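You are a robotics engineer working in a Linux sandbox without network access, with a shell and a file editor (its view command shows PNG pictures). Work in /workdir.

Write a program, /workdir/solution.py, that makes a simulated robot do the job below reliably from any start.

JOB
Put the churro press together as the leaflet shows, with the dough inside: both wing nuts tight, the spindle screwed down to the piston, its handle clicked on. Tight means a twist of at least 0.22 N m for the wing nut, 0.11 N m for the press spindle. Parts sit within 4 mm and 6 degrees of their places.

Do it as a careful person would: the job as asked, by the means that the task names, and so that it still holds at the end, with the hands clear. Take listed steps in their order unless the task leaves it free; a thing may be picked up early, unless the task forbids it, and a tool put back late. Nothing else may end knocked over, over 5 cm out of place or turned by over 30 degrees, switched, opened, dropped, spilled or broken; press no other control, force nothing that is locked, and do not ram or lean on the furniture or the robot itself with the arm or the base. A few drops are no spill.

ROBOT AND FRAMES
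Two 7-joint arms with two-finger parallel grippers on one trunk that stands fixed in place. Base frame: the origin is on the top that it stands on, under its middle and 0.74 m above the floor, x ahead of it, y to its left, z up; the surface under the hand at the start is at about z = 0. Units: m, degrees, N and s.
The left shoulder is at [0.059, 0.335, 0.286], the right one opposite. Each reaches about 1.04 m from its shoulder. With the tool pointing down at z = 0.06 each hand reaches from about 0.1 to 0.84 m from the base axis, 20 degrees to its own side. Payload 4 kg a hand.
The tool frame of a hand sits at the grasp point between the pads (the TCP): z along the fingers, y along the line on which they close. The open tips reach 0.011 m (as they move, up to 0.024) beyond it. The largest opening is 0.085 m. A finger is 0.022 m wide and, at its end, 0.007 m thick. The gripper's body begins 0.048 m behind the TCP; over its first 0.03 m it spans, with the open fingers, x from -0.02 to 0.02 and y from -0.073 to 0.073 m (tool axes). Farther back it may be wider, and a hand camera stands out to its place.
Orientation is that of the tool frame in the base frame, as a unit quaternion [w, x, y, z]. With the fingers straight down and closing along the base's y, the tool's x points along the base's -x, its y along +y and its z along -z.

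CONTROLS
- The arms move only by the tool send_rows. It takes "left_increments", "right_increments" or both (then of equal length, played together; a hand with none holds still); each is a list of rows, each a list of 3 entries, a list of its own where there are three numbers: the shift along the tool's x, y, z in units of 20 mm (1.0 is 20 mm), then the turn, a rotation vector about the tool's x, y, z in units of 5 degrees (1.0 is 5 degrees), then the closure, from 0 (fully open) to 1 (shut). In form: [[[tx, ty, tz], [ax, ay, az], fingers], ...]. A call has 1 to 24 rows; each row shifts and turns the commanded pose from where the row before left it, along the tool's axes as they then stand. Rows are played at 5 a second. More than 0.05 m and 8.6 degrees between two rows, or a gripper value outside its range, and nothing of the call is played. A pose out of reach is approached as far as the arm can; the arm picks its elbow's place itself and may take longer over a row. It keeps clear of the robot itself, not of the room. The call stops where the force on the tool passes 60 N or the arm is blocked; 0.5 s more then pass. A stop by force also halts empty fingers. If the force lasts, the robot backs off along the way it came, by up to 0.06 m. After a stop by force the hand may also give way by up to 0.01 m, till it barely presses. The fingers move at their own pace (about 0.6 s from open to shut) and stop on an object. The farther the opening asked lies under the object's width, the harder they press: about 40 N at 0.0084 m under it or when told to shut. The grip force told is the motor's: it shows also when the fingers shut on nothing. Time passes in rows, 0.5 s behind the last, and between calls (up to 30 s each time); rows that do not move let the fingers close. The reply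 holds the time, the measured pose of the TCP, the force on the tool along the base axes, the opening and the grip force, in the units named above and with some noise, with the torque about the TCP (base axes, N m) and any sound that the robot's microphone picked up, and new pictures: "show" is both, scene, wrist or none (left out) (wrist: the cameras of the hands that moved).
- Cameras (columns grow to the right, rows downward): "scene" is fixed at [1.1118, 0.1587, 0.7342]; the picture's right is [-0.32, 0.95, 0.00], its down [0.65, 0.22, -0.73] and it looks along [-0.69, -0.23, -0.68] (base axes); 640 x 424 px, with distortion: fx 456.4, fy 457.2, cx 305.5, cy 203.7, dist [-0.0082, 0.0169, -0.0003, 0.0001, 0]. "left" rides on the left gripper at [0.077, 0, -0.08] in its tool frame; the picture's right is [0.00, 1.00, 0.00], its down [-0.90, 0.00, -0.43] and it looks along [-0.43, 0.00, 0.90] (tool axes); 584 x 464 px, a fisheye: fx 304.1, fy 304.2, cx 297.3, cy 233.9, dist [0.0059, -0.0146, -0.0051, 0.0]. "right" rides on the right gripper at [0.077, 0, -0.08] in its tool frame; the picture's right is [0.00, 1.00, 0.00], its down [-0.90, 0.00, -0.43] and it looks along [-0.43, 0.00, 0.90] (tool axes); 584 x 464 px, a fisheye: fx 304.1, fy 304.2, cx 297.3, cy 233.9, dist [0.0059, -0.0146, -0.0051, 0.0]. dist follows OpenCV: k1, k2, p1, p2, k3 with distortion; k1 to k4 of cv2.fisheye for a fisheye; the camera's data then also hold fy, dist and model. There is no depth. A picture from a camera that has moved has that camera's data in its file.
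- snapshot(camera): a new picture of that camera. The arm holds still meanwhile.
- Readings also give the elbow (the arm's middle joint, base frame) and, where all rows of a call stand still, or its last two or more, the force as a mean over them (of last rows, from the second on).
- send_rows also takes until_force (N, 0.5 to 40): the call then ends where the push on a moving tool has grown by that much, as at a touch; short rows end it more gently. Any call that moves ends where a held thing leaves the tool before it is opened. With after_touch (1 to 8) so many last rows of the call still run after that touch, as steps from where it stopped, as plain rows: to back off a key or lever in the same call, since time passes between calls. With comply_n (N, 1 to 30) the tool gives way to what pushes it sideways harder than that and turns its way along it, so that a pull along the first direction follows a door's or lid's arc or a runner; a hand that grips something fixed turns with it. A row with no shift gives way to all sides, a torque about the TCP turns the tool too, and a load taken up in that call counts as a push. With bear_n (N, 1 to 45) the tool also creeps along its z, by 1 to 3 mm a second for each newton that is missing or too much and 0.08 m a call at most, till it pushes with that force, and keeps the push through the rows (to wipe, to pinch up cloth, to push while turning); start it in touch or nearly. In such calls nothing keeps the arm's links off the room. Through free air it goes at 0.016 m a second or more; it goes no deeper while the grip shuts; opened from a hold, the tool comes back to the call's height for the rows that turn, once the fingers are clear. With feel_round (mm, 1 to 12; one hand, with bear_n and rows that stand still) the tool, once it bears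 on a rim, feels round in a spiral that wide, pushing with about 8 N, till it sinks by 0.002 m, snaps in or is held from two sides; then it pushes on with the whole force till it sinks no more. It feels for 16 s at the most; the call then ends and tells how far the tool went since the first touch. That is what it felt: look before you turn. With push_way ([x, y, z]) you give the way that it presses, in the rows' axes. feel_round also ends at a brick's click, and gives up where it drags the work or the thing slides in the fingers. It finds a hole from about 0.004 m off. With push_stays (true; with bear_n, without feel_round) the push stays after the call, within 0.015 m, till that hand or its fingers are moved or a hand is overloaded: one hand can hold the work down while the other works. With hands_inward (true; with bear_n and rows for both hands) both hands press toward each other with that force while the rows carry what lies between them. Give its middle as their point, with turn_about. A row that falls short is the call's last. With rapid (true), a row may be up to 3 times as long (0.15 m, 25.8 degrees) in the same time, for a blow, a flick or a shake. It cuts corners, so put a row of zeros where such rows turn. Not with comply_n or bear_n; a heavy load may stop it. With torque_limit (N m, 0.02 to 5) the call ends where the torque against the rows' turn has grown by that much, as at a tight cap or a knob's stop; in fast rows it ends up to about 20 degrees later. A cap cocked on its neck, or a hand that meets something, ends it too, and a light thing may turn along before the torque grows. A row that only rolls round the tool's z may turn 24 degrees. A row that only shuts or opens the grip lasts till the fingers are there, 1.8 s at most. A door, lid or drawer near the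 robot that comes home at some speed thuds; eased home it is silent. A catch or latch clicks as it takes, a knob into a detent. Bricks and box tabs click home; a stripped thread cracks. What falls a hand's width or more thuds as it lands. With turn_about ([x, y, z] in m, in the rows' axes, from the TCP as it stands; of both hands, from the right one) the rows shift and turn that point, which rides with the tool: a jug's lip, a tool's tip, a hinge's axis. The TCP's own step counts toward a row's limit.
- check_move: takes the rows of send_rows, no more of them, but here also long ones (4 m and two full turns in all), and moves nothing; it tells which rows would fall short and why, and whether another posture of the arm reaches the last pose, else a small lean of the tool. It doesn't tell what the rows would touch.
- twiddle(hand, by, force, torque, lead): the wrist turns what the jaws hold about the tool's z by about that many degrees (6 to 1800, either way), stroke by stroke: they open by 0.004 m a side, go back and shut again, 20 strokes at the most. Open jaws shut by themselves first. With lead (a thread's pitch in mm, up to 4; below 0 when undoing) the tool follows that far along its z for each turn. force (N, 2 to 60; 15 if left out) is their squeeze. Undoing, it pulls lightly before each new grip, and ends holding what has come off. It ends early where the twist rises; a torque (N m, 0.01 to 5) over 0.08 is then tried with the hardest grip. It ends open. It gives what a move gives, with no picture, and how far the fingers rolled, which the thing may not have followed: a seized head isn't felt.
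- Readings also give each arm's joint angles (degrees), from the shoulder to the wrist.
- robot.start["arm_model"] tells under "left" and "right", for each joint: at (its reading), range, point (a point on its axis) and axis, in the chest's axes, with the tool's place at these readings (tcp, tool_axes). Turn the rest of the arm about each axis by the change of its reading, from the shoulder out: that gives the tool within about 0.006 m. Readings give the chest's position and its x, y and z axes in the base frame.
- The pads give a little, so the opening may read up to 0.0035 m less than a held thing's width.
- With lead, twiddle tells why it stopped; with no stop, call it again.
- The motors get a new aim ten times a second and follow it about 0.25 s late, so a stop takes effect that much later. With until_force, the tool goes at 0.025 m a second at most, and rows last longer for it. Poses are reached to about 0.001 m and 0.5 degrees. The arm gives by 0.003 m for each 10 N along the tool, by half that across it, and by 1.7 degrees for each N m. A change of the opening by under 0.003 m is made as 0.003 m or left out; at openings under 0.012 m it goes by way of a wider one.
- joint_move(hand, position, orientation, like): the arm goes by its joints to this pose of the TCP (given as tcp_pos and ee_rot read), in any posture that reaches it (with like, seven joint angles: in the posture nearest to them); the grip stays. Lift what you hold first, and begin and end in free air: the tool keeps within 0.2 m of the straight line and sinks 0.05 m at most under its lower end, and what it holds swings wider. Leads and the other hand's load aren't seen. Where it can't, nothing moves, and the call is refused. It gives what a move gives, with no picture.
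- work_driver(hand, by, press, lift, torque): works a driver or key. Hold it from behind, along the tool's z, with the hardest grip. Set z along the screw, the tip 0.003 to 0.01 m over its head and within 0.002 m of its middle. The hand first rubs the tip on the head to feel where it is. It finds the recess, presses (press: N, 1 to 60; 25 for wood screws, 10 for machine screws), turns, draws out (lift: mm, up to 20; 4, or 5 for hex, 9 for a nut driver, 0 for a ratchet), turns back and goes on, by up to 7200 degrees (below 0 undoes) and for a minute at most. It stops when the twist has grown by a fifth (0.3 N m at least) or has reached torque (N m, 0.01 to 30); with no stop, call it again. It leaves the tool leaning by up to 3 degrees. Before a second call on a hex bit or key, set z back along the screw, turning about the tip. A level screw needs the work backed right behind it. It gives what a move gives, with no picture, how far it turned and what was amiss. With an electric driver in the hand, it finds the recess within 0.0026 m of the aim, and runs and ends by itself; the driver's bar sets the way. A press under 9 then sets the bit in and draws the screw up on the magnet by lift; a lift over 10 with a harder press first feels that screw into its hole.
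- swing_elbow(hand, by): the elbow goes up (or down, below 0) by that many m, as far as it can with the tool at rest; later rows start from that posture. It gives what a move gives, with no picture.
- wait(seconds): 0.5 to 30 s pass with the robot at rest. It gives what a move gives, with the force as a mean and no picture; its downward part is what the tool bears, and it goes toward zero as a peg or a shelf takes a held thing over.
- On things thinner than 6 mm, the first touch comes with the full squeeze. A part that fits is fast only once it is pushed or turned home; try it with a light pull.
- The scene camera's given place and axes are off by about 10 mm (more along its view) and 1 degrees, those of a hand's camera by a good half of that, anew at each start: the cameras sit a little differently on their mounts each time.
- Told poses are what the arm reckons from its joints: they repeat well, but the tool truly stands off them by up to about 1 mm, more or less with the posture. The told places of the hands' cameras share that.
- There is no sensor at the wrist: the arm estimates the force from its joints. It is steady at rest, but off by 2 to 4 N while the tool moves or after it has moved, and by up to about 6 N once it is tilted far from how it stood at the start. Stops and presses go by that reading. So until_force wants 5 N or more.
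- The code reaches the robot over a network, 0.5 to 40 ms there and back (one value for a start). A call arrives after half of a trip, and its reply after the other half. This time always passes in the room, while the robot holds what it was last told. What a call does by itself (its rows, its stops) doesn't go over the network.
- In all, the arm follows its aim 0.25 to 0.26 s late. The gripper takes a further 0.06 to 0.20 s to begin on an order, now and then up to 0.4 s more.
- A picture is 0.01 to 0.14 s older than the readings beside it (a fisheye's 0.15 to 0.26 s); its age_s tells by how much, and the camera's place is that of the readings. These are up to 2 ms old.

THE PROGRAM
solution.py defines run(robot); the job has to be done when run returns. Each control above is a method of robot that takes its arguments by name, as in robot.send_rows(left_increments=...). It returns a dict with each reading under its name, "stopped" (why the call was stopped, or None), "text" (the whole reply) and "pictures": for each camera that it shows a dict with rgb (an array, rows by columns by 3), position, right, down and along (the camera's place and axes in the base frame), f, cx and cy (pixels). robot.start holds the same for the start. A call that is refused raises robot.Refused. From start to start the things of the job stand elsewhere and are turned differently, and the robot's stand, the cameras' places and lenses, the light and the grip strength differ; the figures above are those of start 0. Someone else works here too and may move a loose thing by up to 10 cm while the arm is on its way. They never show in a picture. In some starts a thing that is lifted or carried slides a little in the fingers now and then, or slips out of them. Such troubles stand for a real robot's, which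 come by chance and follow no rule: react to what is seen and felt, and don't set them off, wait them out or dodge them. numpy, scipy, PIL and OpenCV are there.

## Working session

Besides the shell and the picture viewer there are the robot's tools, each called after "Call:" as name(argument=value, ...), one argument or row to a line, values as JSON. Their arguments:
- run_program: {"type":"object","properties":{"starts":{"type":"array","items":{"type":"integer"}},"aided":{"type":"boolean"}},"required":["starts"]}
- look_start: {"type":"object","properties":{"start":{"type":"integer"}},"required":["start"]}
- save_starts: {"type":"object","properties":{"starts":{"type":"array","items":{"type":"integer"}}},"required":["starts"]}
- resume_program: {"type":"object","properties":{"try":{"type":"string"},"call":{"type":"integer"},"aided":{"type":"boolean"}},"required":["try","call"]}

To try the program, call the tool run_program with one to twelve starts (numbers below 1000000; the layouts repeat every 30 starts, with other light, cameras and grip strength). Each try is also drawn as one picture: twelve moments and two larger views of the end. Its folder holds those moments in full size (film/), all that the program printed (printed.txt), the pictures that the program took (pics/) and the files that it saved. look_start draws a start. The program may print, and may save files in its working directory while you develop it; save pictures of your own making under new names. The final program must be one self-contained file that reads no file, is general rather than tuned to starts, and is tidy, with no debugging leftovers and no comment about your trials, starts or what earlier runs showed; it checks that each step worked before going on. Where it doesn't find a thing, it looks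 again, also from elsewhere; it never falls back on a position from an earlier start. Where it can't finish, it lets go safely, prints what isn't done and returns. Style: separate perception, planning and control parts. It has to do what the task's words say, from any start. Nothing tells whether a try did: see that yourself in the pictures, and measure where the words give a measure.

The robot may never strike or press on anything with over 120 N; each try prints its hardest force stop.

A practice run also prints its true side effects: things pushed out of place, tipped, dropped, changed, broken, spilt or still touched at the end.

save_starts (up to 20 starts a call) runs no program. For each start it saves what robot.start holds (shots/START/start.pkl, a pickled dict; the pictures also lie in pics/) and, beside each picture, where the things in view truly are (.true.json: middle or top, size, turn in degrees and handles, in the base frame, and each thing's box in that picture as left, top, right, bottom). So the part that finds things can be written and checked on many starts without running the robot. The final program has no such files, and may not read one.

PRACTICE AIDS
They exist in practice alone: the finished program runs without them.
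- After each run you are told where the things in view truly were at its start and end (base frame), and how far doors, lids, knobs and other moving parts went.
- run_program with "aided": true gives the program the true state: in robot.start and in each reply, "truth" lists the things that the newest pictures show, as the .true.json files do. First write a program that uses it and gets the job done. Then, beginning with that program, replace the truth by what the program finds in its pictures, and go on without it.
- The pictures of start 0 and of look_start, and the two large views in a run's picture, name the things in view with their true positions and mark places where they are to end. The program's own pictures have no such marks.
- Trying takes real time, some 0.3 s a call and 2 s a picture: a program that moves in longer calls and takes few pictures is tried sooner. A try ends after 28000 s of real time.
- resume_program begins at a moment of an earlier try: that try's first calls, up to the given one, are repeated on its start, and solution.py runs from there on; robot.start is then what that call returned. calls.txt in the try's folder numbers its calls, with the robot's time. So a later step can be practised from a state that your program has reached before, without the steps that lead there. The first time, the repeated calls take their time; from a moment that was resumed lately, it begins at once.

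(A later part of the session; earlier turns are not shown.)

```bash
cd /workdir; cat src/5_job*
```

```text
# ======================================================================================================
# The job
# ======================================================================================================

PARK = np.array([0.27, 0.51, 0.42])
PARK_POSTURE = (-40, 0, 0, 90, 0, 90, 0)
MEETING_POSTURE = (0, 20, 0, 90, -50, 80, 0)
ATTEMPTS = 7
STROKE_START, STROKE_END = 110, -70
SEATED_TWIST = 0.35     # N m; the readings stray by up to 0.15
NUT_TWIST = 0.48
SPINDLE_TWIST = 0.14    # the pads slip on the knob before it gets much tighter
WING_PLAY = 28          # degrees by which the pads slip round a nut's hub before they meet its wings
PROBES = [(0, 0), *((1.3 * MM * np.cos(a), 1.3 * MM * np.sin(a)) for a in np.radians([0, 180, 60, 240, 120, 300]))]


class Job:
    def __init__(self, robot):
        self.link = Link(robot)
        self.arms = {side: Arm(self.link, side) for side in SIDES}
        self.reaches = {side: arm.reach for side, arm in self.arms.items()}
        self.bench = Bench([reach.shoulder for reach in self.reaches.values()])
        self.scene = Camera(robot.start["pictures"]["scene"])
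        self.scenes = []          # pictures from before anything was moved; in the last the arms are parked
        self.arm = None           # the arm that is not parked
        self.calibrated = set()
        self.searched = set()
        self.astray = set()       # models of which one may have fallen
        self.trail = []           # places where the part in work has been
        self.chosen = None
        self.failed = []
        self.taken_from = None
        self.axis = None
        self.done = []

    # Moving about

    def travel(self, goal):
        self.arm.follow(self.arm.route(goal, self.bench.obstacles()))

    def parking_pose(self, arm):
        return arm.reach.pointing_down(PARK * (1, np.sign(arm.reach.shoulder[1]), 1))

    def park(self):
        arm = self.arm
        if arm:
            arm.gap = FULL_GAP
            try:
                self.travel(self.parking_pose(arm))
            except Setback:
                self.park_by_joints(arm)
            self.arm = None

    def park_by_joints(self, arm):
        """Parks an arm with its elbow up, from whatever posture."""
        if arm.aim[2, 3] < OVER_EVERYTHING - 0.01:
            arm.play([arm.reach.within(pose) for pose in straight(arm.aim, at_height(arm.aim, OVER_EVERYTHING))])
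        arm.go_by_joints(self.parking_pose(arm), PARK_POSTURE)

    def use(self, side):
        """Makes this arm the working one; the other goes out of the way."""
        if self.arm is not self.arms[side]:
            self.park()
            self.arm = self.arms[side]
        if side not in self.calibrated:
            self.calibrate()
        return self.arm

    def easiest_side(self, place):
        """The arm that gets to this place best with its fingers straight down."""
        def cost(arm):
            tool = arm.reach.pointing_down(place)
            return min(arm.reach.strain(tool), 100 + apart(tool, arm.reach.within(tool))[0]) - (arm is self.arm)
        return min(self.arms.values(), key=cost).side

    def look_down(self, place, z, roll=0):
        self.arm.gap = FULL_GAP
        self.travel(self.arm.reach.within(self.arm.reach.pointing_down((*place[:2], z), roll)))
        return self.arm.look()

    # Finding things

    def look_at_scene(self):
        self.park()
        for arm in self.arms.values():
            self.park_by_joints(arm)
        return View(self.link.call("snapshot", camera="scene")["pictures"]["scene"], self.scene)

    def get_ready(self):
        """Parks both arms with their elbows up and finds the stand and the trays roughly."""
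        pictures = self.link.readings["pictures"]
        views = [arm.view(pictures[arm.side]) for arm in self.arms.values()]
        self.scenes = [View(pictures["scene"], self.scene), self.look_at_scene()]
        views += self.scenes
        lookouts = [(arm, (x, y * np.sign(arm.reach.shoulder[1]), OVER_EVERYTHING))
                    for arm in self.arms.values() for x, y in ((0.55, 0.05), (0.5, 0.35))]
        while True:
            plates = [middle for middle, area in patches(views, "red", (0.45, 0), 0.5) if area > 0.009]
            self.bench.trays = [middle for middle, area in patches(views, "tray", (0.45, 0), 0.5)[:2] if area > 0.02]
            if (plates and len(self.bench.trays) == 2) or not lookouts:
                break
            arm, place = lookouts.pop()
            arm.follow(straight(arm.aim, arm.reach.within(arm.reach.pointing_down(place))))
            views.append(arm.look())
            arm.follow(straight(arm.aim, self.parking_pose(arm)))
        if not plates:
            raise Stuck("the stand is nowhere to be seen")
        self.bench.stand = Thing(STAND, shift(*plates[0]))

    def calibrate(self):
        """Looks at the stand with the hand turned four ways to learn how the camera sits on its mount."""
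        bench, sightings = self.bench, []
        z = bench.top() + 0.06
        for roll in (-40, -120, 40, 120, 80, 0, -80, -130):
            view = self.look_down(bench.stand.place, z, roll)
            poses = propose(STAND, view, bench.stand.place, 0.12, 0, 2)
            stand = max((fit(Thing(STAND, pose), view, bench.parts_on(Thing(STAND, pose)), UNCALIBRATED) for pose in poses),
                        key=lambda thing: thing.worth)
            if stand.worth > GOOD_FIT:
                sightings = [(v, s) for v, s in sightings if norm(s.place - stand.place) < 0.035] + [(view, stand)]
                bench.stand = Thing(STAND, at_height(upright(facing(stand, heading(bench.stand.pose))), 0))
            if len(sightings) >= 4:
                stand, worth = calibrate(self.arm.camera, sightings[-4:], bench)
                if worth > GOOD_FIT:
                    bench.stand = stand
                    self.calibrated.add(self.arm.side)
                    return
                self.arm.camera.mount = np.eye(4)
        raise Stuck(f"the {self.arm.side} camera does not make out the stand")

    def hunt(self, part):
        """Looks over the trays, then about the stand, until the part is found."""
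        bench = self.bench
        shoulder = (self.arm or self.arms["right"]).reach.shoulder[:2]
        trays = sorted(bench.trays, key=lambda tray: (tuple(tray) in self.searched, norm(tray - shoulder)))
        for roll, centre in [(roll, centre) for roll in (0, 100, -100) for centre in [*trays, bench.stand.place[:2]]]:
            if any(thing.model is part.model for thing in bench.loose):
                return
            self.use(self.easiest_side((*centre, 0.2)))
            bench.survey(self.look_down(centre, 0.27, roll), centre, 0.2)
            self.searched.add(tuple(centre))
        if not any(thing.model is part.model for thing in bench.loose):
            raise Astray("it is not on a tray")

    def look_at_press(self):
        view = self.arm.look()
        if not self.bench.see_stand(view, self.arm.held):
            raise Setback("the stand is not where it was")
        return view

    # Taking a part

    def choose(self, found):
        """The cheapest of these plans that its arm can follow; that arm becomes the working one."""
        def cost(plan):
            gaps = [apart(plan.tool, failed.tool) for failed in self.failed if failed.side == plan.side]
            tries = sum(distance < 0.03 and angle < 25 for distance, angle in gaps)
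            ready = self.arm is self.arms[plan.side]
            return plan.cost + 5 * tries + (abs(wrap(yaw_of(plan.tool) - yaw_of(self.arm.aim))) / 500 if ready else 2)

        found = sorted(found, key=cost)[:40]
        for plan in sorted(found, key=lambda plan: plan.side != found[0].side):
            arm = self.use(plan.side)
            if arm.can_follow(arm.route(plan.tool, self.bench.obstacles())):
                self.chosen = plan
                return plan
        raise Astray("neither hand gets at it")

    def plan(self, part):
        self.hunt(part)
        things = [thing for thing in self.bench.loose if thing.model is part.model]
        self.trail += [thing.place for thing in things]
        return self.choose([plan for thing in things for plan in plans(part, thing, self.bench, self.reaches)])

    def take(self, part):
        """Takes the part off its tray. Gives the way round at which it is to go on the stand."""
        plan, arm = self.plan(part), self.arm
        arm.gap = open_gap(part)
        self.travel(arm.reach.within(at_height(plan.tool, OVER_LOOSE_PARTS + 0.035)))
        arm.raise_elbow()
        self.bench.survey(arm.look(), plan.thing.place, 0.14)

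        plan, arm = self.plan(part), self.arm
        arm.gap = open_gap(part)
        hold, over = holding(part, plan.lean), part.model.height - part.tips * MM + 0.012
        self.travel(raised(plan.tool, over))
        thing = fit(plan.thing, arm.look(), self.bench.things(without=plan.thing), ON_TABLE)
        if thing.worth < GOOD_FIT:
            raise Setback("it is not where it was")
        pose = at_height(upright(facing(thing, plan.yaw)), TRAY_FLOOR)
        arm.move(raised(pose @ hold, over - 0.006))
        arm.reach_in(pose @ hold)
        arm.grip(part)
        arm.load = Thing(part.model, inv(arm.pose) @ facing(thing, plan.yaw))
        arm.load.pose[1, 3] = 0
        self.bench.loose.remove(plan.thing)
        self.taken_from = pose
        self.see_load(arm.look())
        return plan.way_round

    def see_load(self, view):
        """Brings up to date how the part lies in the fingers."""
        arm = self.arm
        thing = fit(arm.held[0], view, (), IN_HAND)
        slid = fit(arm.held[0], view, (), LOOSELY)
        if slid.worth > thing.worth + 0.12:
            thing = fit(slid, view, (), LOOSELY)
        if thing.worth > GOOD_FIT:
            arm.load = Thing(thing.model, inv(arm.pose) @ thing.pose, thing.worth)
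        return thing.worth > GOOD_FIT

    # Fetching a part that has fallen

    def look_about(self, spot):
        """Pictures of a spot from three sides, from as near as the things around it allow."""
        arm, views = self.use(self.easiest_side((*spot, 0.15))), []
        arm.gap, obstacles = FULL_GAP, self.bench.obstacles()
        for roll in (-110, 0, 110):
            tools = (arm.reach.within(arm.reach.pointing_down((*spot, z), roll)) for z in np.arange(0.135, OVER_EVERYTHING, 0.015))
            tool = next((tool for tool in tools if room_between([Thing(gripper(FULL_GAP), tool)], obstacles) > 0.035), None)
            if tool is not None and arm.can_follow(arm.route(tool, obstacles)):
                with suppress(Setback):
                    self.travel(tool)
                views.append(arm.look())
        return views

    def likely_spots(self, part):
        """Where the part has been and where the scene has changed, then the stand, then all round its last place."""
        bench, view = self.bench, self.look_at_scene()
        align(view, bench.stand)
        bench.leaflet = [find_leaflet([view, *self.scenes])]
        last = (self.trail or [bench.stand.place])[-1][:2]
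        clues = [*novelties(self.scenes[-1], view, bench.things()), *(place[:2] for place in self.trail),
                 *(thing.place[:2] for thing in bench.loose if thing.model is part.model)]
        around = square_grid(last, 4 * TILE, 4 * TILE).reshape(-1, 2)
        spots = []
        for spot in [*sorted(clues, key=lambda clue: norm(clue - last)), bench.stand.place[:2], *around]:
            if norm(spot - last) < 0.6 and all(norm(spot - other) > TILE for other in spots):
                spots.append(spot)
        return spots

    def rummage(self, part):
        """Finds the part in whatever attitude."""
        bench = self.bench
        for spot in self.likely_spots(part):
            views = self.look_about(spot)
            places = [(*spot + corner, TRAY_FLOOR) for corner in product((-TILE, TILE), repeat=2)]
            if views and norm(spot - bench.stand.place[:2]) <= TILE:
                bench.see_stand(views[-1])
                places = bench.resting_places()
            thing = search_fallen(ALL_ROUND[part.model], views, np.array(places), bench.press().values())
            if thing:
                bench.survey(views[len(views) // 2], thing.place, 0.14)
                bench.loose = [other for other in bench.loose if clearance([other], carry(thing.pose, core(thing.model))) > 2 * MM]
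                return thing
        self.astray.discard(part.model)
        raise Setback("it is nowhere to be seen")

    def pick_up(self, part):
        """Finds a part that may have fallen and lifts it, as best it can be gripped. Gives the plan it followed."""
        bench, thing = self.bench, self.rummage(part)
        self.trail.append(thing.place)
        rescue = self.choose([way for pose in ways_up(part, thing.pose) for way in rescues(part, pose, bench, self.reaches)])
        arm = self.arm
        arm.gap = rescue.grip.gap
        self.travel(arm.reach.within(raised(backed(rescue.tool, STAND_OFF), 0.07)))
        arm.raise_elbow()
        self.travel(backed(rescue.tool, STAND_OFF))
        seen = fit(thing, arm.look(), bench.press().values(), ON_TABLE[[0, 0, 0, 3, 3, 3]] / 2)
        if seen.worth < 0.45:
            raise Setback("it is not where it was")
        tool = shift(*(seen.pose - thing.pose)[:2, 3]) @ rescue.tool
        arm.move(backed(tool, 0.03))
        arm.reach_in(tool)
        arm.grip(part, rescue.grip.width)
        arm.load = Thing(part.model, inv(rescue.grip.hold))
        self.taken_from = arm.held[0].pose
        arm.move(backed(tool, STAND_OFF))
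        return rescue

    def stand_up(self, rescue):
        """Sets the held part down again, this time on its foot."""
        arm = self.arm
        self.travel(raised(rescue.setting, 0.012))
        arm.lower(rescue.setting, 6)
        arm.let_go((rescue.grip.width + LETTING_GO) * MM)
        arm.move(backed(arm.aim, STAND_OFF))

    def retrieve(self, part):
        """Gets a part that may have fallen into a hand, the right way up. Gives the way round for the stand."""
        for side in set(SIDES) - self.calibrated:
            self.use(side)
        rescue = self.pick_up(part)
        if rescue.setting is not None:
            self.stand_up(rescue)
            rescue = self.pick_up(part)
        if rescue.setting is not None:
            self.stand_up(rescue)
            raise Setback("it did not stay upright")
        if rescue.taking is not None:
            self.hand_over(part, rescue)
            self.taken_from = shift(*self.trail[0][:2], TRAY_FLOOR) @ turn("z", heading(self.arm.held[0].pose))
        self.see_load(self.arm.look())
        return self.best_way_round(part)

    def meet(self, part, rescue, giver, taker):
        """Brings the two hands before each other, high over the table."""
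        for pose in meetings(part, rescue):
            with suppress(Refusal):
                giver.go_by_joints(pose @ rescue.grip.hold, MEETING_POSTURE)
                taker.go_by_joints(backed(pose @ rescue.taking, 0.12), MEETING_POSTURE)
                if taker.can_follow(straight(taker.aim, pose @ rescue.taking, 0.02)):
                    return
                taker.go_by_joints(self.parking_pose(taker), PARK_POSTURE)
        raise Setback("the hands do not get to each other")

    def hand_over(self, part, rescue):
        """Passes the held part to the other hand, which takes it the right way up."""
        giver, taker = self.arm, self.arms[OTHER[rescue.side]]
        self.travel(self.parking_pose(giver))
        taker.gap, taking = open_gap(part), rescue.taking
        try:
            self.meet(part, rescue, giver, taker)
            views = [giver.look()]
            for distance in (0.08, 0.045):
                taker.move(backed(giver.held[0].pose @ taking, distance))
                views.append(taker.look())
                thing = fit_pinched(giver.held[0], giver.pose, views, [giver.hand])
                giver.load = Thing(part.model, inv(giver.pose) @ thing.pose)
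            taker.move(backed(thing.pose @ taking, 0.035))
            taker.reach_in(thing.pose @ taking)
            taker.grip(part)
            giver.let_go((rescue.grip.width + LETTING_GO) * MM)
            taker.load, self.arm = Thing(part.model, inv(taking)), taker
        finally:
            for arm in sorted((giver, taker), key=lambda arm: bool(arm.load)):
                if not arm.load:
                    arm.set_fingers(max(arm.gap, open_gap(part) * (arm is taker)))
                if norm(arm.aim[:3, 3] - MEETING) < 0.1:
                    arm.play(straight(arm.aim, backed(arm.aim, 0.08), 0.02))
                arm.go_by_joints(self.parking_pose(arm), PARK_POSTURE)

    # Putting it on the stand

    def best_way_round(self, part):
        return cheapest(placings(part, self.bench, self.arm.reach, inv(self.arm.load.pose)))[1] or 0

    def tool_for(self, part, height, way_round):
        return self.bench.seat(part, height) @ turn("z", way_round) @ inv(self.arm.load.pose)

    def line_up(self, part):
        """Looks at the stand, the part's guide and the part in the fingers."""
        view, bench = self.look_at_press(), self.bench
        if not self.see_load(view) and self.arm.reading("grasp_force") < 0.5:
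            self.arm.lose_load()
        for guide in bench.fitted:
            if guide.name == part.guide:
                thing = bench.see_part(guide, view, IN_HAND, self.arm.held)
                if thing.worth > 0.65 and share_shown(thing, view, self.arm.held) > 0.4:
                    bench.fitted[guide] = inv(bench.stand.pose) @ thing.pose

    def put_in(self, part, way_round):
        """Carries the held part over its place and lowers it in, without letting go."""
        arm, bench = self.arm, self.bench
        height = passing_height(part, bench)
        for _ in range(3):
            before = bench.stand.pose
            self.travel(arm.reach.within(self.tool_for(part, height + 10, way_round)))
            self.line_up(part)
            if apart(before, bench.stand.pose)[0] < 0.01:
                break
            way_round = self.best_way_round(part)
        arm.move(self.tool_for(part, height, way_round))
        for probe in PROBES if part.on_dough else PROBES[:3]:
            arm.move(self.tool_for(part, part.entry + 12, way_round))
            self.line_up(part)
            arm.move(shift(*probe) @ self.tool_for(part, part.entry + 5, way_round))
            goal = shift(*probe) @ self.tool_for(part, part.release, way_round)
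            touched = arm.lower(goal if part.on_dough else raised(goal, -6 * MM), 6 if part.on_dough else 7)
            far_enough = goal[2, 3] + min(5, (part.entry - part.release) / 2) * MM
            if touched and not part.on_dough and arm.pose[2, 3] > far_enough:
                arm.press(10, 3, feel_round=4)
            if arm.pose[2, 3] < far_enough:
                return
            arm.rise(self.tool_for(part, part.entry + 12, way_round)[2, 3] - arm.aim[2, 3])
        raise Setback("it does not go in")

    def note_fitted(self, part, height, thing=None):
        stand = self.bench.stand.pose
        way_round = heading((thing or self.arm.held[0]).pose) - heading(stand)
        self.bench.fitted[part] = inv(stand) @ self.bench.seat(part, height) @ turn("z", way_round)

    def withdraw(self, part):
        """Lets go and draws the hand up till it is clear of the press."""
        arm = self.arm
        arm.let_go(open_gap(part))
        arm.rise(self.bench.top() + 0.045 - arm.aim[2, 3])

    def confirm(self, part, height, least=GOOD_FIT):
        """Looks whether the part sits in its place at this height, if need be from other sides."""
        bench = self.bench
        for roll in (None, 0, 90, -90):
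            if roll is not None:
                self.look_down(bench.seat(part, 0)[:3, 3], bench.top() + 0.045, roll)
            view = self.look_at_press()
            thing = bench.see_part(part, view, ON_PRESS)
            off = inv(bench.seat(part, height)) @ thing.pose
            if thing.worth * min(1, 2 * likeness(thing, view, ())) > least and norm(off[:3, 3]) < 3.5 * MM:
                bench.fitted[part] = inv(bench.stand.pose) @ thing.pose
                return
        raise Setback("it is not seen in its place")

    # Screwing and clicking

    def grip_on_press(self, part, roll):
        """Takes hold of a part that sits on the press, with the fingers straight down and about this roll."""
        bench = self.bench
        hold = holding(part, 0)
        arm = self.use(self.easiest_side((bench.press()[part.name].pose @ hold)[:3, 3]))

        def tool():
            thing = bench.press()[part.name]
            return upright(facing(thing, yaw_of(arm.reach.pointing_down(thing.place, roll)))) @ hold

        arm.gap = open_gap(part)
        over = part.model.height - part.tips * MM + 0.012
        self.travel(arm.reach.within(raised(tool(), over)))
        thing = bench.see_part(part, self.look_at_press(), ON_PRESS)
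        if thing.worth > GOOD_FIT:
            bench.fitted[part] = inv(bench.stand.pose) @ thing.pose
        arm.move(raised(tool(), over - 0.006))
        arm.reach_in(tool())
        arm.grip(part)
        arm.load = Thing(part.model, inv(hold))

    def roll(self, degrees, pace, z=None, **options):
        """Turns the tool clockwise about its upright axis. Tells whether it was stopped."""
        aim = self.arm.aim
        goal = shift(*self.axis, aim[2, 3] if z is None else z) @ turn("z", yaw_of(aim) - degrees) @ DOWN
        return bool(self.arm.play(straight(aim, goal, spin=-degrees, turn_pace=pace), **options))

    def screw(self, part):
        """Screws the held part down, half a turn at a stroke, until it is tight."""
        arm, bench = self.arm, self.bench
        self.axis = arm.aim[:2, 3]
        start = bench.fitted[part][2, 3]
        grip_height = arm.aim[2, 3] - start
        to_go = (start / MM - part.seat) / part.pitch * 360
        turned, free, binds = 0, [], 0
        tighten = self.tighten_nut if part.model is NUT else self.tighten_spindle

        def height(degrees):
            return max(part.seat * MM, start - degrees / 360 * part.pitch * MM)

        while turned < to_go + 900 and binds < 4:
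            before = arm.reach.roll(arm.aim)
            if before < STROKE_END + 3:
                load = arm.load
                arm.let_go(open_gap(part) + 0.01 * (part.model is NUT))
                self.roll(-180, 23)
                arm.grip(part)
                arm.load = load
                continue
            stroke = before - STROKE_END
            stopped = self.roll(stroke, 23 if turned + stroke < to_go - 200 else 12, grip_height + height(turned + stroke),
                                torque_limit=SEATED_TWIST)
            turned += before - arm.reach.roll(arm.aim)
            self.note_fitted(part, height(turned) / MM)
            binds += stopped
            if not stopped:
                free.append(arm.reading("torque")[2])
            seated = turned > to_go + 270 or (stopped and height(turned) < (part.seat + 2.5) * MM)
            if seated and tighten(np.median(free or [0.08])):
                self.note_fitted(part, part.seat)
                twist = arm.twist()
                arm.let_go(open_gap(part))
                if twist - arm.twist() > part.twist:
                    return
                break
        raise Setback("it does not get tight")

    def tighten_nut(self, free):
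        """Turns on in small steps till the pads drive the wings hard enough. Tells whether they did."""
        arm = self.arm
        for step in (8, 8, *[3] * 13):
            self.roll(step, 8)
            if arm.twist() - free > NUT_TWIST:
                arm.load = Thing(NUT, turn("z", -WING_PLAY) @ arm.load.pose)
                return True
        return False

    def tighten_spindle(self, free):
        """Turns on with the pads slipping on the knob. Tells whether that took a twist."""
        twists = []
        for _ in range(2):
            self.roll(12, 6)
            twists.append(self.arm.twist() - free)
        return np.mean(twists) > SPINDLE_TWIST

    def click(self, part):
        """Presses on the handle's hub with shut fingers until it is heard to snap."""
        bench = self.bench
        place = bench.seat(part, part.release)[:3, 3] + (0, 0, part.model.height + tip_reach(0))
        arm = self.use(self.easiest_side(place))
        arm.gap = 0
        self.travel(arm.reach.within(arm.reach.pointing_down(place + (0, 0, 0.025))))
        self.look_at_press()
        tool = arm.reach.pointing_down((*bench.seat(part, 0)[:2, 3], place[2]))
        arm.move(raised(tool, 0.008))
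        arm.lower(raised(tool, -0.008), 6)
        for force in (14, 24, 34, 45, 45):
            if self.snapped():
                break
            arm.press(force, 8)
        arm.rise(0.04 + arm.pose[2, 3] - arm.aim[2, 3])
        if not self.snapped():
            raise Setback("it was not heard to click")

    def snapped(self):
        return any("snap" in sound or "click" in sound for sound in self.link.sounds)

    # The steps

    def fit_part(self, part):
        bench = self.bench
        self.link.sounds.clear()
        if part not in bench.fitted:
            fallen = part.model in self.astray
            self.put_in(part, self.retrieve(part) if fallen else self.take(part))
            self.note_fitted(part, part.rest)
            if fallen or not part.pitch or slant(self.arm.aim) < 176:
                self.withdraw(part)
                self.confirm(part, part.rest)
        if part.pitch:
            if not self.arm.load:
                self.grip_on_press(part, STROKE_START - 90 * (part.model is NUT))
            self.screw(part)
            self.withdraw(part)
        elif part.model is HANDLE:
            self.click(part)
            self.arm.set_fingers(FULL_GAP)
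        else:
            return
        self.confirm(part, part.seat)

    def put_back(self, part):
        """Sets the held part down where it was taken."""
        arm = self.arm
        tool = self.taken_from @ inv(arm.load.pose)
        self.travel(arm.reach.within(raised(tool, 0.015)))
        arm.lower(raised(tool, -0.008 * (not part.squeeze)), 6)

    def free_hand(self, part):
        arm = self.arm
        if arm.load and part not in self.bench.fitted:
            arm.rise(0.02)
            self.put_back(part)
        arm.let_go(max(open_gap(part), arm.gap, min(FULL_GAP, arm.reading("finger_gap") + 0.01)))
        arm.rise(0.05)

    def recover(self, part, setback):
        """Frees the hand after a setback and sees whether the part is on the press or has to be searched for."""
        bench = self.bench
        self.failed += [self.chosen] * bool(self.chosen)
        for _ in range(3):
            try:
                if self.arm:
                    self.free_hand(part)
                break
            except Setback as trouble:
                setback = trouble if isinstance(trouble, Slipped) else setback
        astray, least = isinstance(setback, (Astray, Slipped)), GOOD_FIT
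        if isinstance(setback, Slipped):
            self.trail.append(setback.thing.place)
            if part not in bench.fitted and norm((setback.thing.pose - bench.seat(part, 0))[:2, 3]) < 0.06:
                self.note_fitted(part, part.rest, setback.thing)
                least = SURE_FIT
        if part in bench.fitted:
            try:
                self.confirm(part, bench.fitted[part][2, 3] / MM, least)
                return
            except Setback:
                del bench.fitted[part]
                self.trail.append(bench.stand.place)
                astray = True
        if astray:
            self.astray.add(part.model)

    def run(self):
        self.get_ready()
        for part in PARTS:
            self.trail, self.failed = [], []
            for _ in range(ATTEMPTS):
                try:
                    self.fit_part(part)
                    break
                except Setback as setback:
                    print(f"{part.name}: {setback}")
                    self.recover(part, setback)
            else:
                raise Stuck(f"the {part.name} could not be fitted")
            self.done.append(part)
            print(f"{part.name}: done")


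def run(robot):
    job = Job(robot)
    try:
        job.run()
    except (Stuck, Setback) as reason:
        print(f"Giving up: {reason}. Not done:", ", ".join(part.name for part in PARTS if part not in job.done))
    with suppress(Setback):
        job.park()
```

```bash
cd /workdir; cat src/3_planning.py src/4_control.py
```

```text
# ======================================================================================================
# Planning
# ======================================================================================================

WRIST = 0.3095                    # from the TCP back to the wrist
UPPER_ARM, FOREARM = 0.4208, 0.3143
NEAREST, FARTHEST = 0.26, 0.72    # from the shoulder to the wrist
MOST_ROLL, MOST_BEND = 140, 110
LEANS = (0, 8, 16, 24, -8, -16)   # above 0 the camera rises over the part and the wrist draws away from it
OVER_LOOSE_PARTS = 0.115
OVER_EVERYTHING = 0.37
ROW_LENGTH, ROW_TURN = 0.04, 8.0
STAND_OFF = 0.05                  # from where a hand goes straight in to a fallen part
MEETING = np.array([0.45, 0, 0.45])
LETTING_GO = 12                   # mm by which a hand opens as it passes a part on or stands it up


def cheapest(options):
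    """The best of these pairs of a cost and a way; no way if there is none at a finite cost."""
    return min([(np.inf, None), *options], key=itemgetter(0))


def yaw_of(tool):
    return np.degrees(np.arctan2(-tool[0, 1], tool[1, 1]))


def straight(start, goal, pace=ROW_LENGTH, spin=0, turn_pace=ROW_TURN):
    """Poses a row apart from start to goal; spin degrees of the turn are made about the vertical."""
    rest = Rotation.from_matrix((inv(start) @ turn("z", -spin) @ goal)[:3, :3]).as_rotvec()
    way = goal[:3, 3] - start[:3, 3]
    count = int(max(1, np.ceil(norm(way) / pace - 1e-6), np.ceil((abs(spin) + np.degrees(norm(rest))) / turn_pace - 1e-6)))
    return [frame(start[:3, 3] + share * way, (turn("z", share * spin) @ start @ nudge([0, 0, 0, *share * rest]))[:3, :3])
            for share in np.arange(1, count + 1) / count]


class Reach:
    """Where one arm gets with its elbow up. Roll is the hand's turn away from the middle of its last joint."""

    def __init__(self, shoulder):
        self.shoulder = shoulder

    def to_wrist(self, tool):
        return carry(tool, (0, 0, -WRIST)) - self.shoulder

    def bearing(self, tool):
        x, y, _ = self.to_wrist(tool)
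        return np.degrees(np.arctan2(y, x))

    def roll(self, tool):
        return wrap(yaw_of(tool) - self.bearing(tool) - 180)

    def bend(self, tool):
        """The angle between the forearm and the tool."""
        way = self.to_wrist(tool)
        sag = np.arccos(np.clip((way @ way + FOREARM ** 2 - UPPER_ARM ** 2) / (2 * norm(way) * FOREARM), -1, 1))
        slope = np.arcsin(way[2] / norm(way)) - sag
        return np.degrees(np.arccos(tool[:3, 2] @ (*np.cos(slope) * way[:2] / norm(way[:2]), np.sin(slope))))

    def pointing_down(self, place, roll=0):
        return shift(*place) @ turn("z", self.bearing(shift(*place) @ DOWN) + 180 + roll) @ DOWN

    def strain(self, tool):
        """0 where the arm is at ease, infinite where it does not get."""
        stretch, roll = norm(self.to_wrist(tool)), abs(self.roll(tool))
        if not NEAREST <= stretch <= FARTHEST or roll > MOST_ROLL or self.bend(tool) > MOST_BEND:
            return np.inf
        return (max(0, 0.30 - stretch, stretch - 0.67) / 0.025) ** 2 + (roll / MOST_ROLL) ** 4

    def within(self, tool):
        """The pose itself or a near one at its height that is in reach: leaning outward if need be, then drawn in."""
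        outward = turn("z", self.bearing(tool)) @ turn("y", -1) @ turn("z", -self.bearing(tool))
        for _ in range(90):
            if self.bend(tool) <= MOST_BEND + 1:
                break
            tool = frame(tool[:3, 3], (outward @ tool)[:3, :3])
        way = self.to_wrist(tool)
        low, high = (np.sqrt(max(limit ** 2 - way[2] ** 2, 0.01)) for limit in (NEAREST - 0.005, FARTHEST + 0.005))
        return shift(*way[:2] * (np.clip(norm(way[:2]), low, high) / norm(way[:2]) - 1)) @ tool

    def route(self, start, goal, carried, obstacles):
        """Up, across and down, as low as the obstacles allow. carried holds things in the tool frame."""
        spin = self.roll(goal) - self.roll(start) + wrap(self.bearing(goal) - self.bearing(start))
        if norm(goal[:2, 3] - start[:2, 3]) < 0.008 and apart(start, goal)[1] < 3:
            return [self.within(pose) for pose in straight(start, goal)]
        hangs = start[2, 3] - carry(start, surfaces(carried))[:, 2].min()
        z = max(start[2, 3], goal[2, 3], OVER_LOOSE_PARTS + hangs)
        while True:
            across = [self.within(pose) for pose in straight(at_height(start, z), at_height(goal, z), spin=spin)]
            if z > OVER_EVERYTHING or all(clearance(moved(carried, pose), obstacles) > 0.02 for pose in across):
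                break
            z += 0.015
        up, down = straight(start, at_height(start, z)), straight(at_height(goal, z), goal)
        return [*map(self.within, up), *across, *map(self.within, down)]


def holding(part, lean):
    """The pose of the tool in the frame of the part that it holds."""
    tips = (part.tips + 11 * abs(np.sin(np.radians(lean)))) * MM
    return shift(z=tips) @ DOWN @ turn("y", lean) @ shift(z=-tip_reach(part.width * MM))


def open_gap(part):
    return (part.width + part.spread) * MM


def tightness(room):
    """0 where there is room enough, infinite where things would touch."""
    return np.inf if room < 3 * MM else (max(0, 0.016 - room) / 0.004) ** 2


def crowding(part, tool, obstacles):
    return tightness(clearance([Thing(gripper(open_gap(part)), tool)], obstacles))


@dataclass
class Plan:
    """One way of carrying a part to the stand: yaw is its heading as it is taken, way_round that on the stand."""
    cost: float
    side: str
    tool: np.ndarray
    thing: Thing
    lean: float
    yaw: float
    way_round: float


def passing_height(part, bench):
    """The height (mm) at which the part's foot is clear of all that is on the stand."""
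    return max(bench.top() / MM, part.entry) + 15


def placings(part, bench, reach, hold):
    """The cost of each way round at which the part can be put on the stand with this hold."""
    press = surfaces(bench.press().values())
    for way_round in part.ways_round:
        high, low = (bench.seat(part, height) @ turn("z", way_round) @ hold
                     for height in (passing_height(part, bench), part.release))
        cost = max(reach.strain(high), reach.strain(low))
        if cost < np.inf:
            yield cost + crowding(part, low, press), way_round


def plans(part, thing, bench, reaches):
    """The ways of carrying this thing to its place."""
    obstacles, found = surfaces([*bench.things(without=thing), *bench.arm_bases]), []
    yaws = range(0, 360, 15) if part.model.is_round else heading(thing.pose) + np.array([0, 180])
    for (side, reach), lean in product(reaches.items(), LEANS):
        hold = holding(part, lean)
        place_cost, way_round = cheapest(placings(part, bench, reach, hold))
        for yaw in yaws if place_cost < np.inf else ():
            tool = facing(thing, yaw) @ hold
            cost = max(reach.strain(tool), reach.strain(raised(tool, 0.05)))
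            if cost < np.inf:
                cost += crowding(part, tool, obstacles) + place_cost + (abs(lean) / 8) * (1 if lean > 0 else 1.6)
                found.append(Plan(cost, side, tool, thing, lean, yaw, way_round))
    return [plan for plan in found if plan.cost < np.inf]


@dataclass(eq=False)
class Grip:
    """A pose of the tool in the frame of a part, and the part's width there in mm."""
    cost: float
    hold: np.ndarray
    width: float

    @property
    def gap(self):
        return (self.width + 18) * MM


@dataclass
class Rescue:
    """One way of picking up a fallen part.

    If the grip does not do to fit it, the other hand takes it over by the hold called taking,
    or it is stood up on the table with the tool at the pose called setting.
    """
    cost: float
    side: str
    tool: np.ndarray
    grip: Grip
    taking: np.ndarray = None
    setting: np.ndarray = None


def spins(model, step):
    return [turn("z", yaw) for yaw in range(0, 360, step if model.is_round else 180)]


@lru_cache(maxsize=16)
def pinches(part):
    """The grips on a part other than the usual ones."""
    body, found = np.vstack([surface(part.model), rims(ALL_ROUND[part.model])]), []
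    for (width, x, z, way), angle, side, depth in product(PINCHES[part.model], range(0, 360, 15), (0, 180), (3, 6, 10)):
        tips = shift(x * MM, 0, z * MM) @ towards((0, 0, 0), way) @ turn("x", 90) @ turn("y", angle) @ turn("z", side)
        hold = backed(tips, tip_reach(width * MM) - depth * MM)
        if clearance([Thing(gripper((width + 4) * MM), hold)], body) > 0:
            found += [Grip(8 + (10 - depth) / 2 + 20 * (way == ALONG), spin @ hold, width) for spin in spins(part.model, 15)]
    return found


def levelled(tool, width):
    """The tool, rolled about its finger tips till they close along a level line."""
    tips = shift(z=tip_reach(width * MM))
    return tool @ tips @ turn("x", np.degrees(np.arctan2(tool[2, 1], -tool[2, 2]))) @ inv(tips)


@lru_cache(maxsize=16)
def moving_gripper(narrow, wide):
    """The hand with all the room that its fingers need to move between these openings."""
    return Model((*gripper(narrow).shapes, *jaws(wide).shapes[:6]))


def takings(part, grip, leans):
    """The cost and hold of each way in which a second hand can take a part from one that has this grip on it."""
    giver = Thing(moving_gripper(grip.width * MM, (grip.width + LETTING_GO) * MM), grip.hold)
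    for spin, lean, aside in product(spins(part.model, 30), leans, (0,) if part.model.is_round else (0, -6, 6)):
        taker = Thing(moving_gripper(part.width * MM, open_gap(part)), spin @ shift(aside * MM) @ holding(part, lean))
        room = room_between([giver], [taker])
        if room > 3 * MM:
            room = min(room, *(room_between([Thing(one.model, backed(one.pose, 0.02))], [other])
                               for one, other in ((giver, taker), (taker, giver))))
            yield tightness(room) / 2 + abs(lean) / 8 + abs(aside) / 2, taker.pose


def lowest(model, pose):
    return carry(pose, rims(model))[:, 2].min()


@lru_cache(maxsize=256)
def tippings(part, grip):
    """The cost and tool pose of the best way, if any, to hold a part on the table so that it falls upright."""
    found = []
    for way, tip in product(range(0, 360, 20), range(10, 41, 5)):
        pose = turn("y", tip) @ turn("z", way)
        tool = at_height(pose, -lowest(ALL_ROUND[part.model], pose)) @ grip.hold
        if slant(tool) > 125 and lowest(gripper((grip.width + LETTING_GO) * MM), tool) > 4 * MM:
            found.append(((tip / 12) ** 2 + ((180 - slant(tool)) / 25) ** 2, tool))
    return sorted(found, key=itemgetter(0))[:1]


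def settings(part, grip, place, reach, obstacles):
    """The cost and tool pose of each way to stand a part up at this place."""
    for (cost, tool), yaw in product(tippings(part, grip), range(0, 360, 20)):
        tool = shift(*place) @ turn("z", yaw) @ tool
        if reach.strain(tool) < np.inf:
            yield cost + reach.strain(tool) + tightness(room_on_way(grip, tool, obstacles)), tool


def room_on_way(grip, tool, obstacles):
    """The room that the open hand has as it comes straight in to this pose and shuts."""
    opened = [Thing(gripper(grip.gap), backed(tool, by)) for by in (0, STAND_OFF / 2, STAND_OFF)]
    return min(room_between(opened, obstacles), room_between([Thing(jaws(grip.width * MM), tool)], obstacles) + 6 * MM)


def fit_leans(part, bench, reach):
    """The leans of the usual hold with which this arm can put the part on the stand."""
    return [lean for lean in LEANS if cheapest(placings(part, bench, reach, holding(part, lean)))[0] < np.inf]


def ways_up(part, pose):
    """The pose and, for a part that looks the same upside down, its reverse; but none of these standing on its head."""
    if part.model not in REVERSIBLE:
        return [pose]
    return [way for way in (pose, pose @ shift(z=part.model.height) @ turn("x", 180)) if slant(way) < 120]


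def pickings(grip, pose, floor):
    """The cost and tool pose of each way to get this grip on a part that lies at this pose on a floor."""
    for tool in (pose @ grip.hold, levelled(pose @ grip.hold, grip.width)):
        tilt, roll, askew = 180 - slant(tool), np.degrees(np.arcsin(abs(tool[2, 1]))), apart(tool, pose @ grip.hold)[1]
        if tilt < 48 and askew < 26 and lowest(gripper(grip.width * MM), tool) > floor + 1.5 * MM:
            yield grip.cost + (tilt / 18) ** 2 + roll / 5 + (askew / 8) ** 2, tool


def rescues(part, pose, bench, reaches):
    """The ways of picking up a part that lies at this pose, in any attitude."""
    foot = (*carry(pose, middle_of(part.model))[:2], max(0, lowest(ALL_ROUND[part.model], pose)))
    obstacles = [*bench.obstacles(), *bench.arm_bases]
    leans = {side: fit_leans(part, bench, reach) for side, reach in reaches.items()}
    usual = [(Grip(abs(lean) / 8, spin @ holding(part, lean), part.width), lean)
             for spin, lean in product(spins(part.model, 15), LEANS)]
    found = [(Rescue(cost + reach.strain(tool), side, tool, grip), lean)
             for grip, lean in [*usual, *((grip, None) for grip in pinches(part))]
             for cost, tool in pickings(grip, pose, foot[2])
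             for side, reach in reaches.items() if lean is None or lean in leans[side]]
    kept = []
    for rescue, lean in sorted(found, key=lambda entry: entry[0].cost):
        if len(kept) == 40 or rescue.cost == np.inf:
            break
        rescue.cost += tightness(room_on_way(rescue.grip, rescue.tool, obstacles))
        if lean is None and rescue.cost < np.inf:
            cost, rescue.taking = cheapest(takings(part, rescue.grip, leans[OTHER[rescue.side]]))
            if cost == np.inf and part.model is NUT:
                cost, rescue.setting = cheapest(settings(part, rescue.grip, foot, reaches[rescue.side], obstacles))
            rescue.cost += cost
        kept += [rescue] * bool(rescue.cost < np.inf)
    return kept


def meetings(part, rescue):
    """Poses of the part at which the two hands face each other across the middle, the easiest first."""
    given, taken = rescue.grip.hold[:3, 2], rescue.taking[:3, 2]
    across = towards(MEETING, MEETING + (0, 1 if rescue.side == "right" else -1, 0))
    own = towards(middle_of(part.model), middle_of(part.model) + given - taken)
    poses = [across @ turn("z", degrees) @ inv(own) for degrees in range(0, 360, 30)]
    return sorted(poses, key=lambda pose: pose[:3, :3] @ (given + taken) @ (-1, 0, 1) - 0.1 * (pose @ rescue.taking)[2, 0])


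# ======================================================================================================
# Arm control
# ======================================================================================================

class Link:
    """The line to the robot, with its newest readings and all that it has heard."""

    def __init__(self, robot):
        self.robot, self.readings, self.sounds = robot, robot.start, []

    def call(self, control, **arguments):
        try:
            reply = getattr(self.robot, control)(**arguments)
        except self.robot.Refused as refusal:
            raise Refusal(f"{control} was refused: {refusal}") from None
        if "left_tcp_pos" in reply:
            self.readings = reply
        self.sounds += [line for line in reply["text"].splitlines() if line.startswith("heard")]
        return reply


class Arm:
    """One arm with its gripper and camera. aim is the pose it was last told, load what it holds, in the tool frame."""

    def __init__(self, link, side):
        self.link, self.side = link, side
        start = link.readings
        chest = frame(start["chest position"], np.transpose(start["chest axes"]))
        self.reach = Reach(carry(chest, start["arm_model"][side]["point"][1]))
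        self.camera = Camera(start["pictures"][side])
        self.aim, self.gap, self.load = self.pose, FULL_GAP, None

    def reading(self, name):
        return self.link.readings[f"{self.side}_{name}"]

    @property
    def pose(self):
        return frame(self.reading("tcp_pos"), Rotation.from_quat(np.roll(self.reading("ee_rot"), -1)).as_matrix())

    @property
    def held(self):
        """A list of what it holds, in the base frame."""
        return moved([self.load], self.pose) if self.load else []

    @property
    def hand(self):
        return Thing(gripper(self.reading("finger_gap")), self.pose)

    def view(self, picture):
        return View(picture, self.camera, Thing(jaws(self.reading("finger_gap")), self.pose))

    def look(self):
        return self.view(self.link.call("snapshot", camera=self.side)["pictures"][self.side])

    def rows(self, poses):
        closure = float(np.clip(1 - self.gap / FULL_GAP, 0, 1))
        steps = [inv(before) @ after for before, after in zip([self.aim, *poses], poses)]
        return {f"{self.side}_increments": [
            [(step[:3, 3] / 0.02).tolist(), (Rotation.from_matrix(step[:3, :3]).as_rotvec(degrees=True) / 5).tolist(), closure]
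            for step in steps]}

    def play(self, poses, **options):
        """Sends the tool through these poses, one a row. Gives the reason if it was stopped."""
        for first in range(0, len(poses), 24):
            batch = poses[first:first + 24]
            stopped = self.link.call("send_rows", **self.rows(batch), **options)["stopped"]
            way = batch[-1][:3, 3] - self.aim[:3, 3]
            if not stopped and not options and apart(self.pose, batch[-1])[0] > 0.02:
                stopped = f"the {self.side} hand fell short"
            if not stopped:
                self.aim = batch[-1]
            elif "row's line" in stopped and norm(way) > 0:
                self.aim = shift(*way * ((self.pose[:3, 3] - self.aim[:3, 3]) @ way) / (way @ way)) @ self.aim
            else:
                self.aim = self.pose
            self.check_load(stopped)
            if stopped:
                return stopped
        return None

    def check_load(self, stopped):
        if self.load and ("left the tool" in (stopped or "") or self.reading("finger_gap") < 2 * MM):
            self.lose_load()

    def lose_load(self):
        lost, self.load = self.held[0], None
        raise Slipped(lost)

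    def can_follow(self, poses):
        some = poses[::-int(np.ceil(len(poses) / 24))][::-1]
        return "fall short" not in self.link.call("check_move", **self.rows(some))["text"]

    def rest(self, rows=2):
        self.play([self.aim] * rows)

    def follow(self, poses):
        """Moves through free air and comes to rest."""
        stopped = self.play([*poses, poses[-1], poses[-1]])
        if stopped:
            raise Setback(stopped)
        distance, angle = apart(self.pose, poses[-1])
        if distance > 6 * MM or angle > 3:
            self.aim = self.pose
            raise Setback(f"the {self.side} hand fell short by {distance / MM:.0f} mm and {angle:.0f} degrees")

    def move(self, goal):
        self.follow(straight(self.aim, goal, 0.03))

    def route(self, goal, obstacles):
        carried = [Thing(gripper(self.reading("finger_gap") if self.load else self.gap), np.eye(4))]
        return self.reach.route(self.aim, goal, carried + [self.load] * bool(self.load), surfaces(obstacles))

    def lower(self, goal, force):
        """Goes slowly to the goal. Tells whether it touched something before."""
        return bool(self.play([*straight(self.aim, goal, 4 * MM), goal], until_force=force))

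    def reach_in(self, goal):
        """Goes slowly to where the open fingers stand round a part."""
        if self.lower(goal, 8) and (inv(self.pose) @ goal)[2, 3] > 2.5 * MM:
            raise Setback("the fingers met something on their way in")

    def press(self, force, rows, **options):
        """Pushes straight down with this force for some rows."""
        stopped = self.play([self.aim] * rows, bear_n=force, push_way=(-self.aim[2, :3]).tolist(), **options)
        if not stopped:
            self.aim = raised(self.pose, -max(0, self.reading("contact_force")[2]) / 1500)

    def go_by_joints(self, goal, like):
        orientation = np.roll(Rotation.from_matrix(goal[:3, :3]).as_quat(), 1)
        stopped = self.link.call("joint_move", hand=self.side, position=goal[:3, 3].tolist(),
                                 orientation=orientation.tolist(), like=list(like))["stopped"]
        self.aim = self.pose if stopped else goal
        self.check_load(stopped)

    def rise(self, by):
        """Draws straight up out of contact, then tells the arm its pose anew, which is in doubt after a touch."""
        self.play([self.reach.within(pose) for pose in straight(self.aim, raised(self.aim, by), 0.015)])
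        self.go_by_joints(self.pose, self.reading("joint angles"))

    def raise_elbow(self):
        self.link.call("swing_elbow", hand=self.side, by=0.2)

    def set_fingers(self, gap):
        """Opens or shuts the fingers and gives the opening they come to."""
        self.gap = gap
        for _ in range(3):
            if not self.play([self.aim]):
                break
        return self.reading("finger_gap")

    def grip(self, part, width=None):
        """Shuts the fingers on the part; on a soft one only as far as it takes to feel it."""
        if not part.squeeze:
            gap = self.set_fingers(0) / MM
            if not -4 < gap - (width or part.width) < 2:
                raise Setback(f"the fingers closed to {gap:.1f} mm")
            return
        for tighter in (0, 1.3, 2.6):
            self.set_fingers((part.squeeze - tighter) * MM)
            self.rest()
            if self.reading("grasp_force") > 1.5:
                return
            self.set_fingers(open_gap(part))
        raise Setback("the fingers feel nothing")

    def let_go(self, gap):
        self.load = None
        self.set_fingers(gap)

    def twist(self):
        """The torque against a clockwise turn, read at rest."""
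        self.rest(1)
        return self.reading("torque")[2]
```

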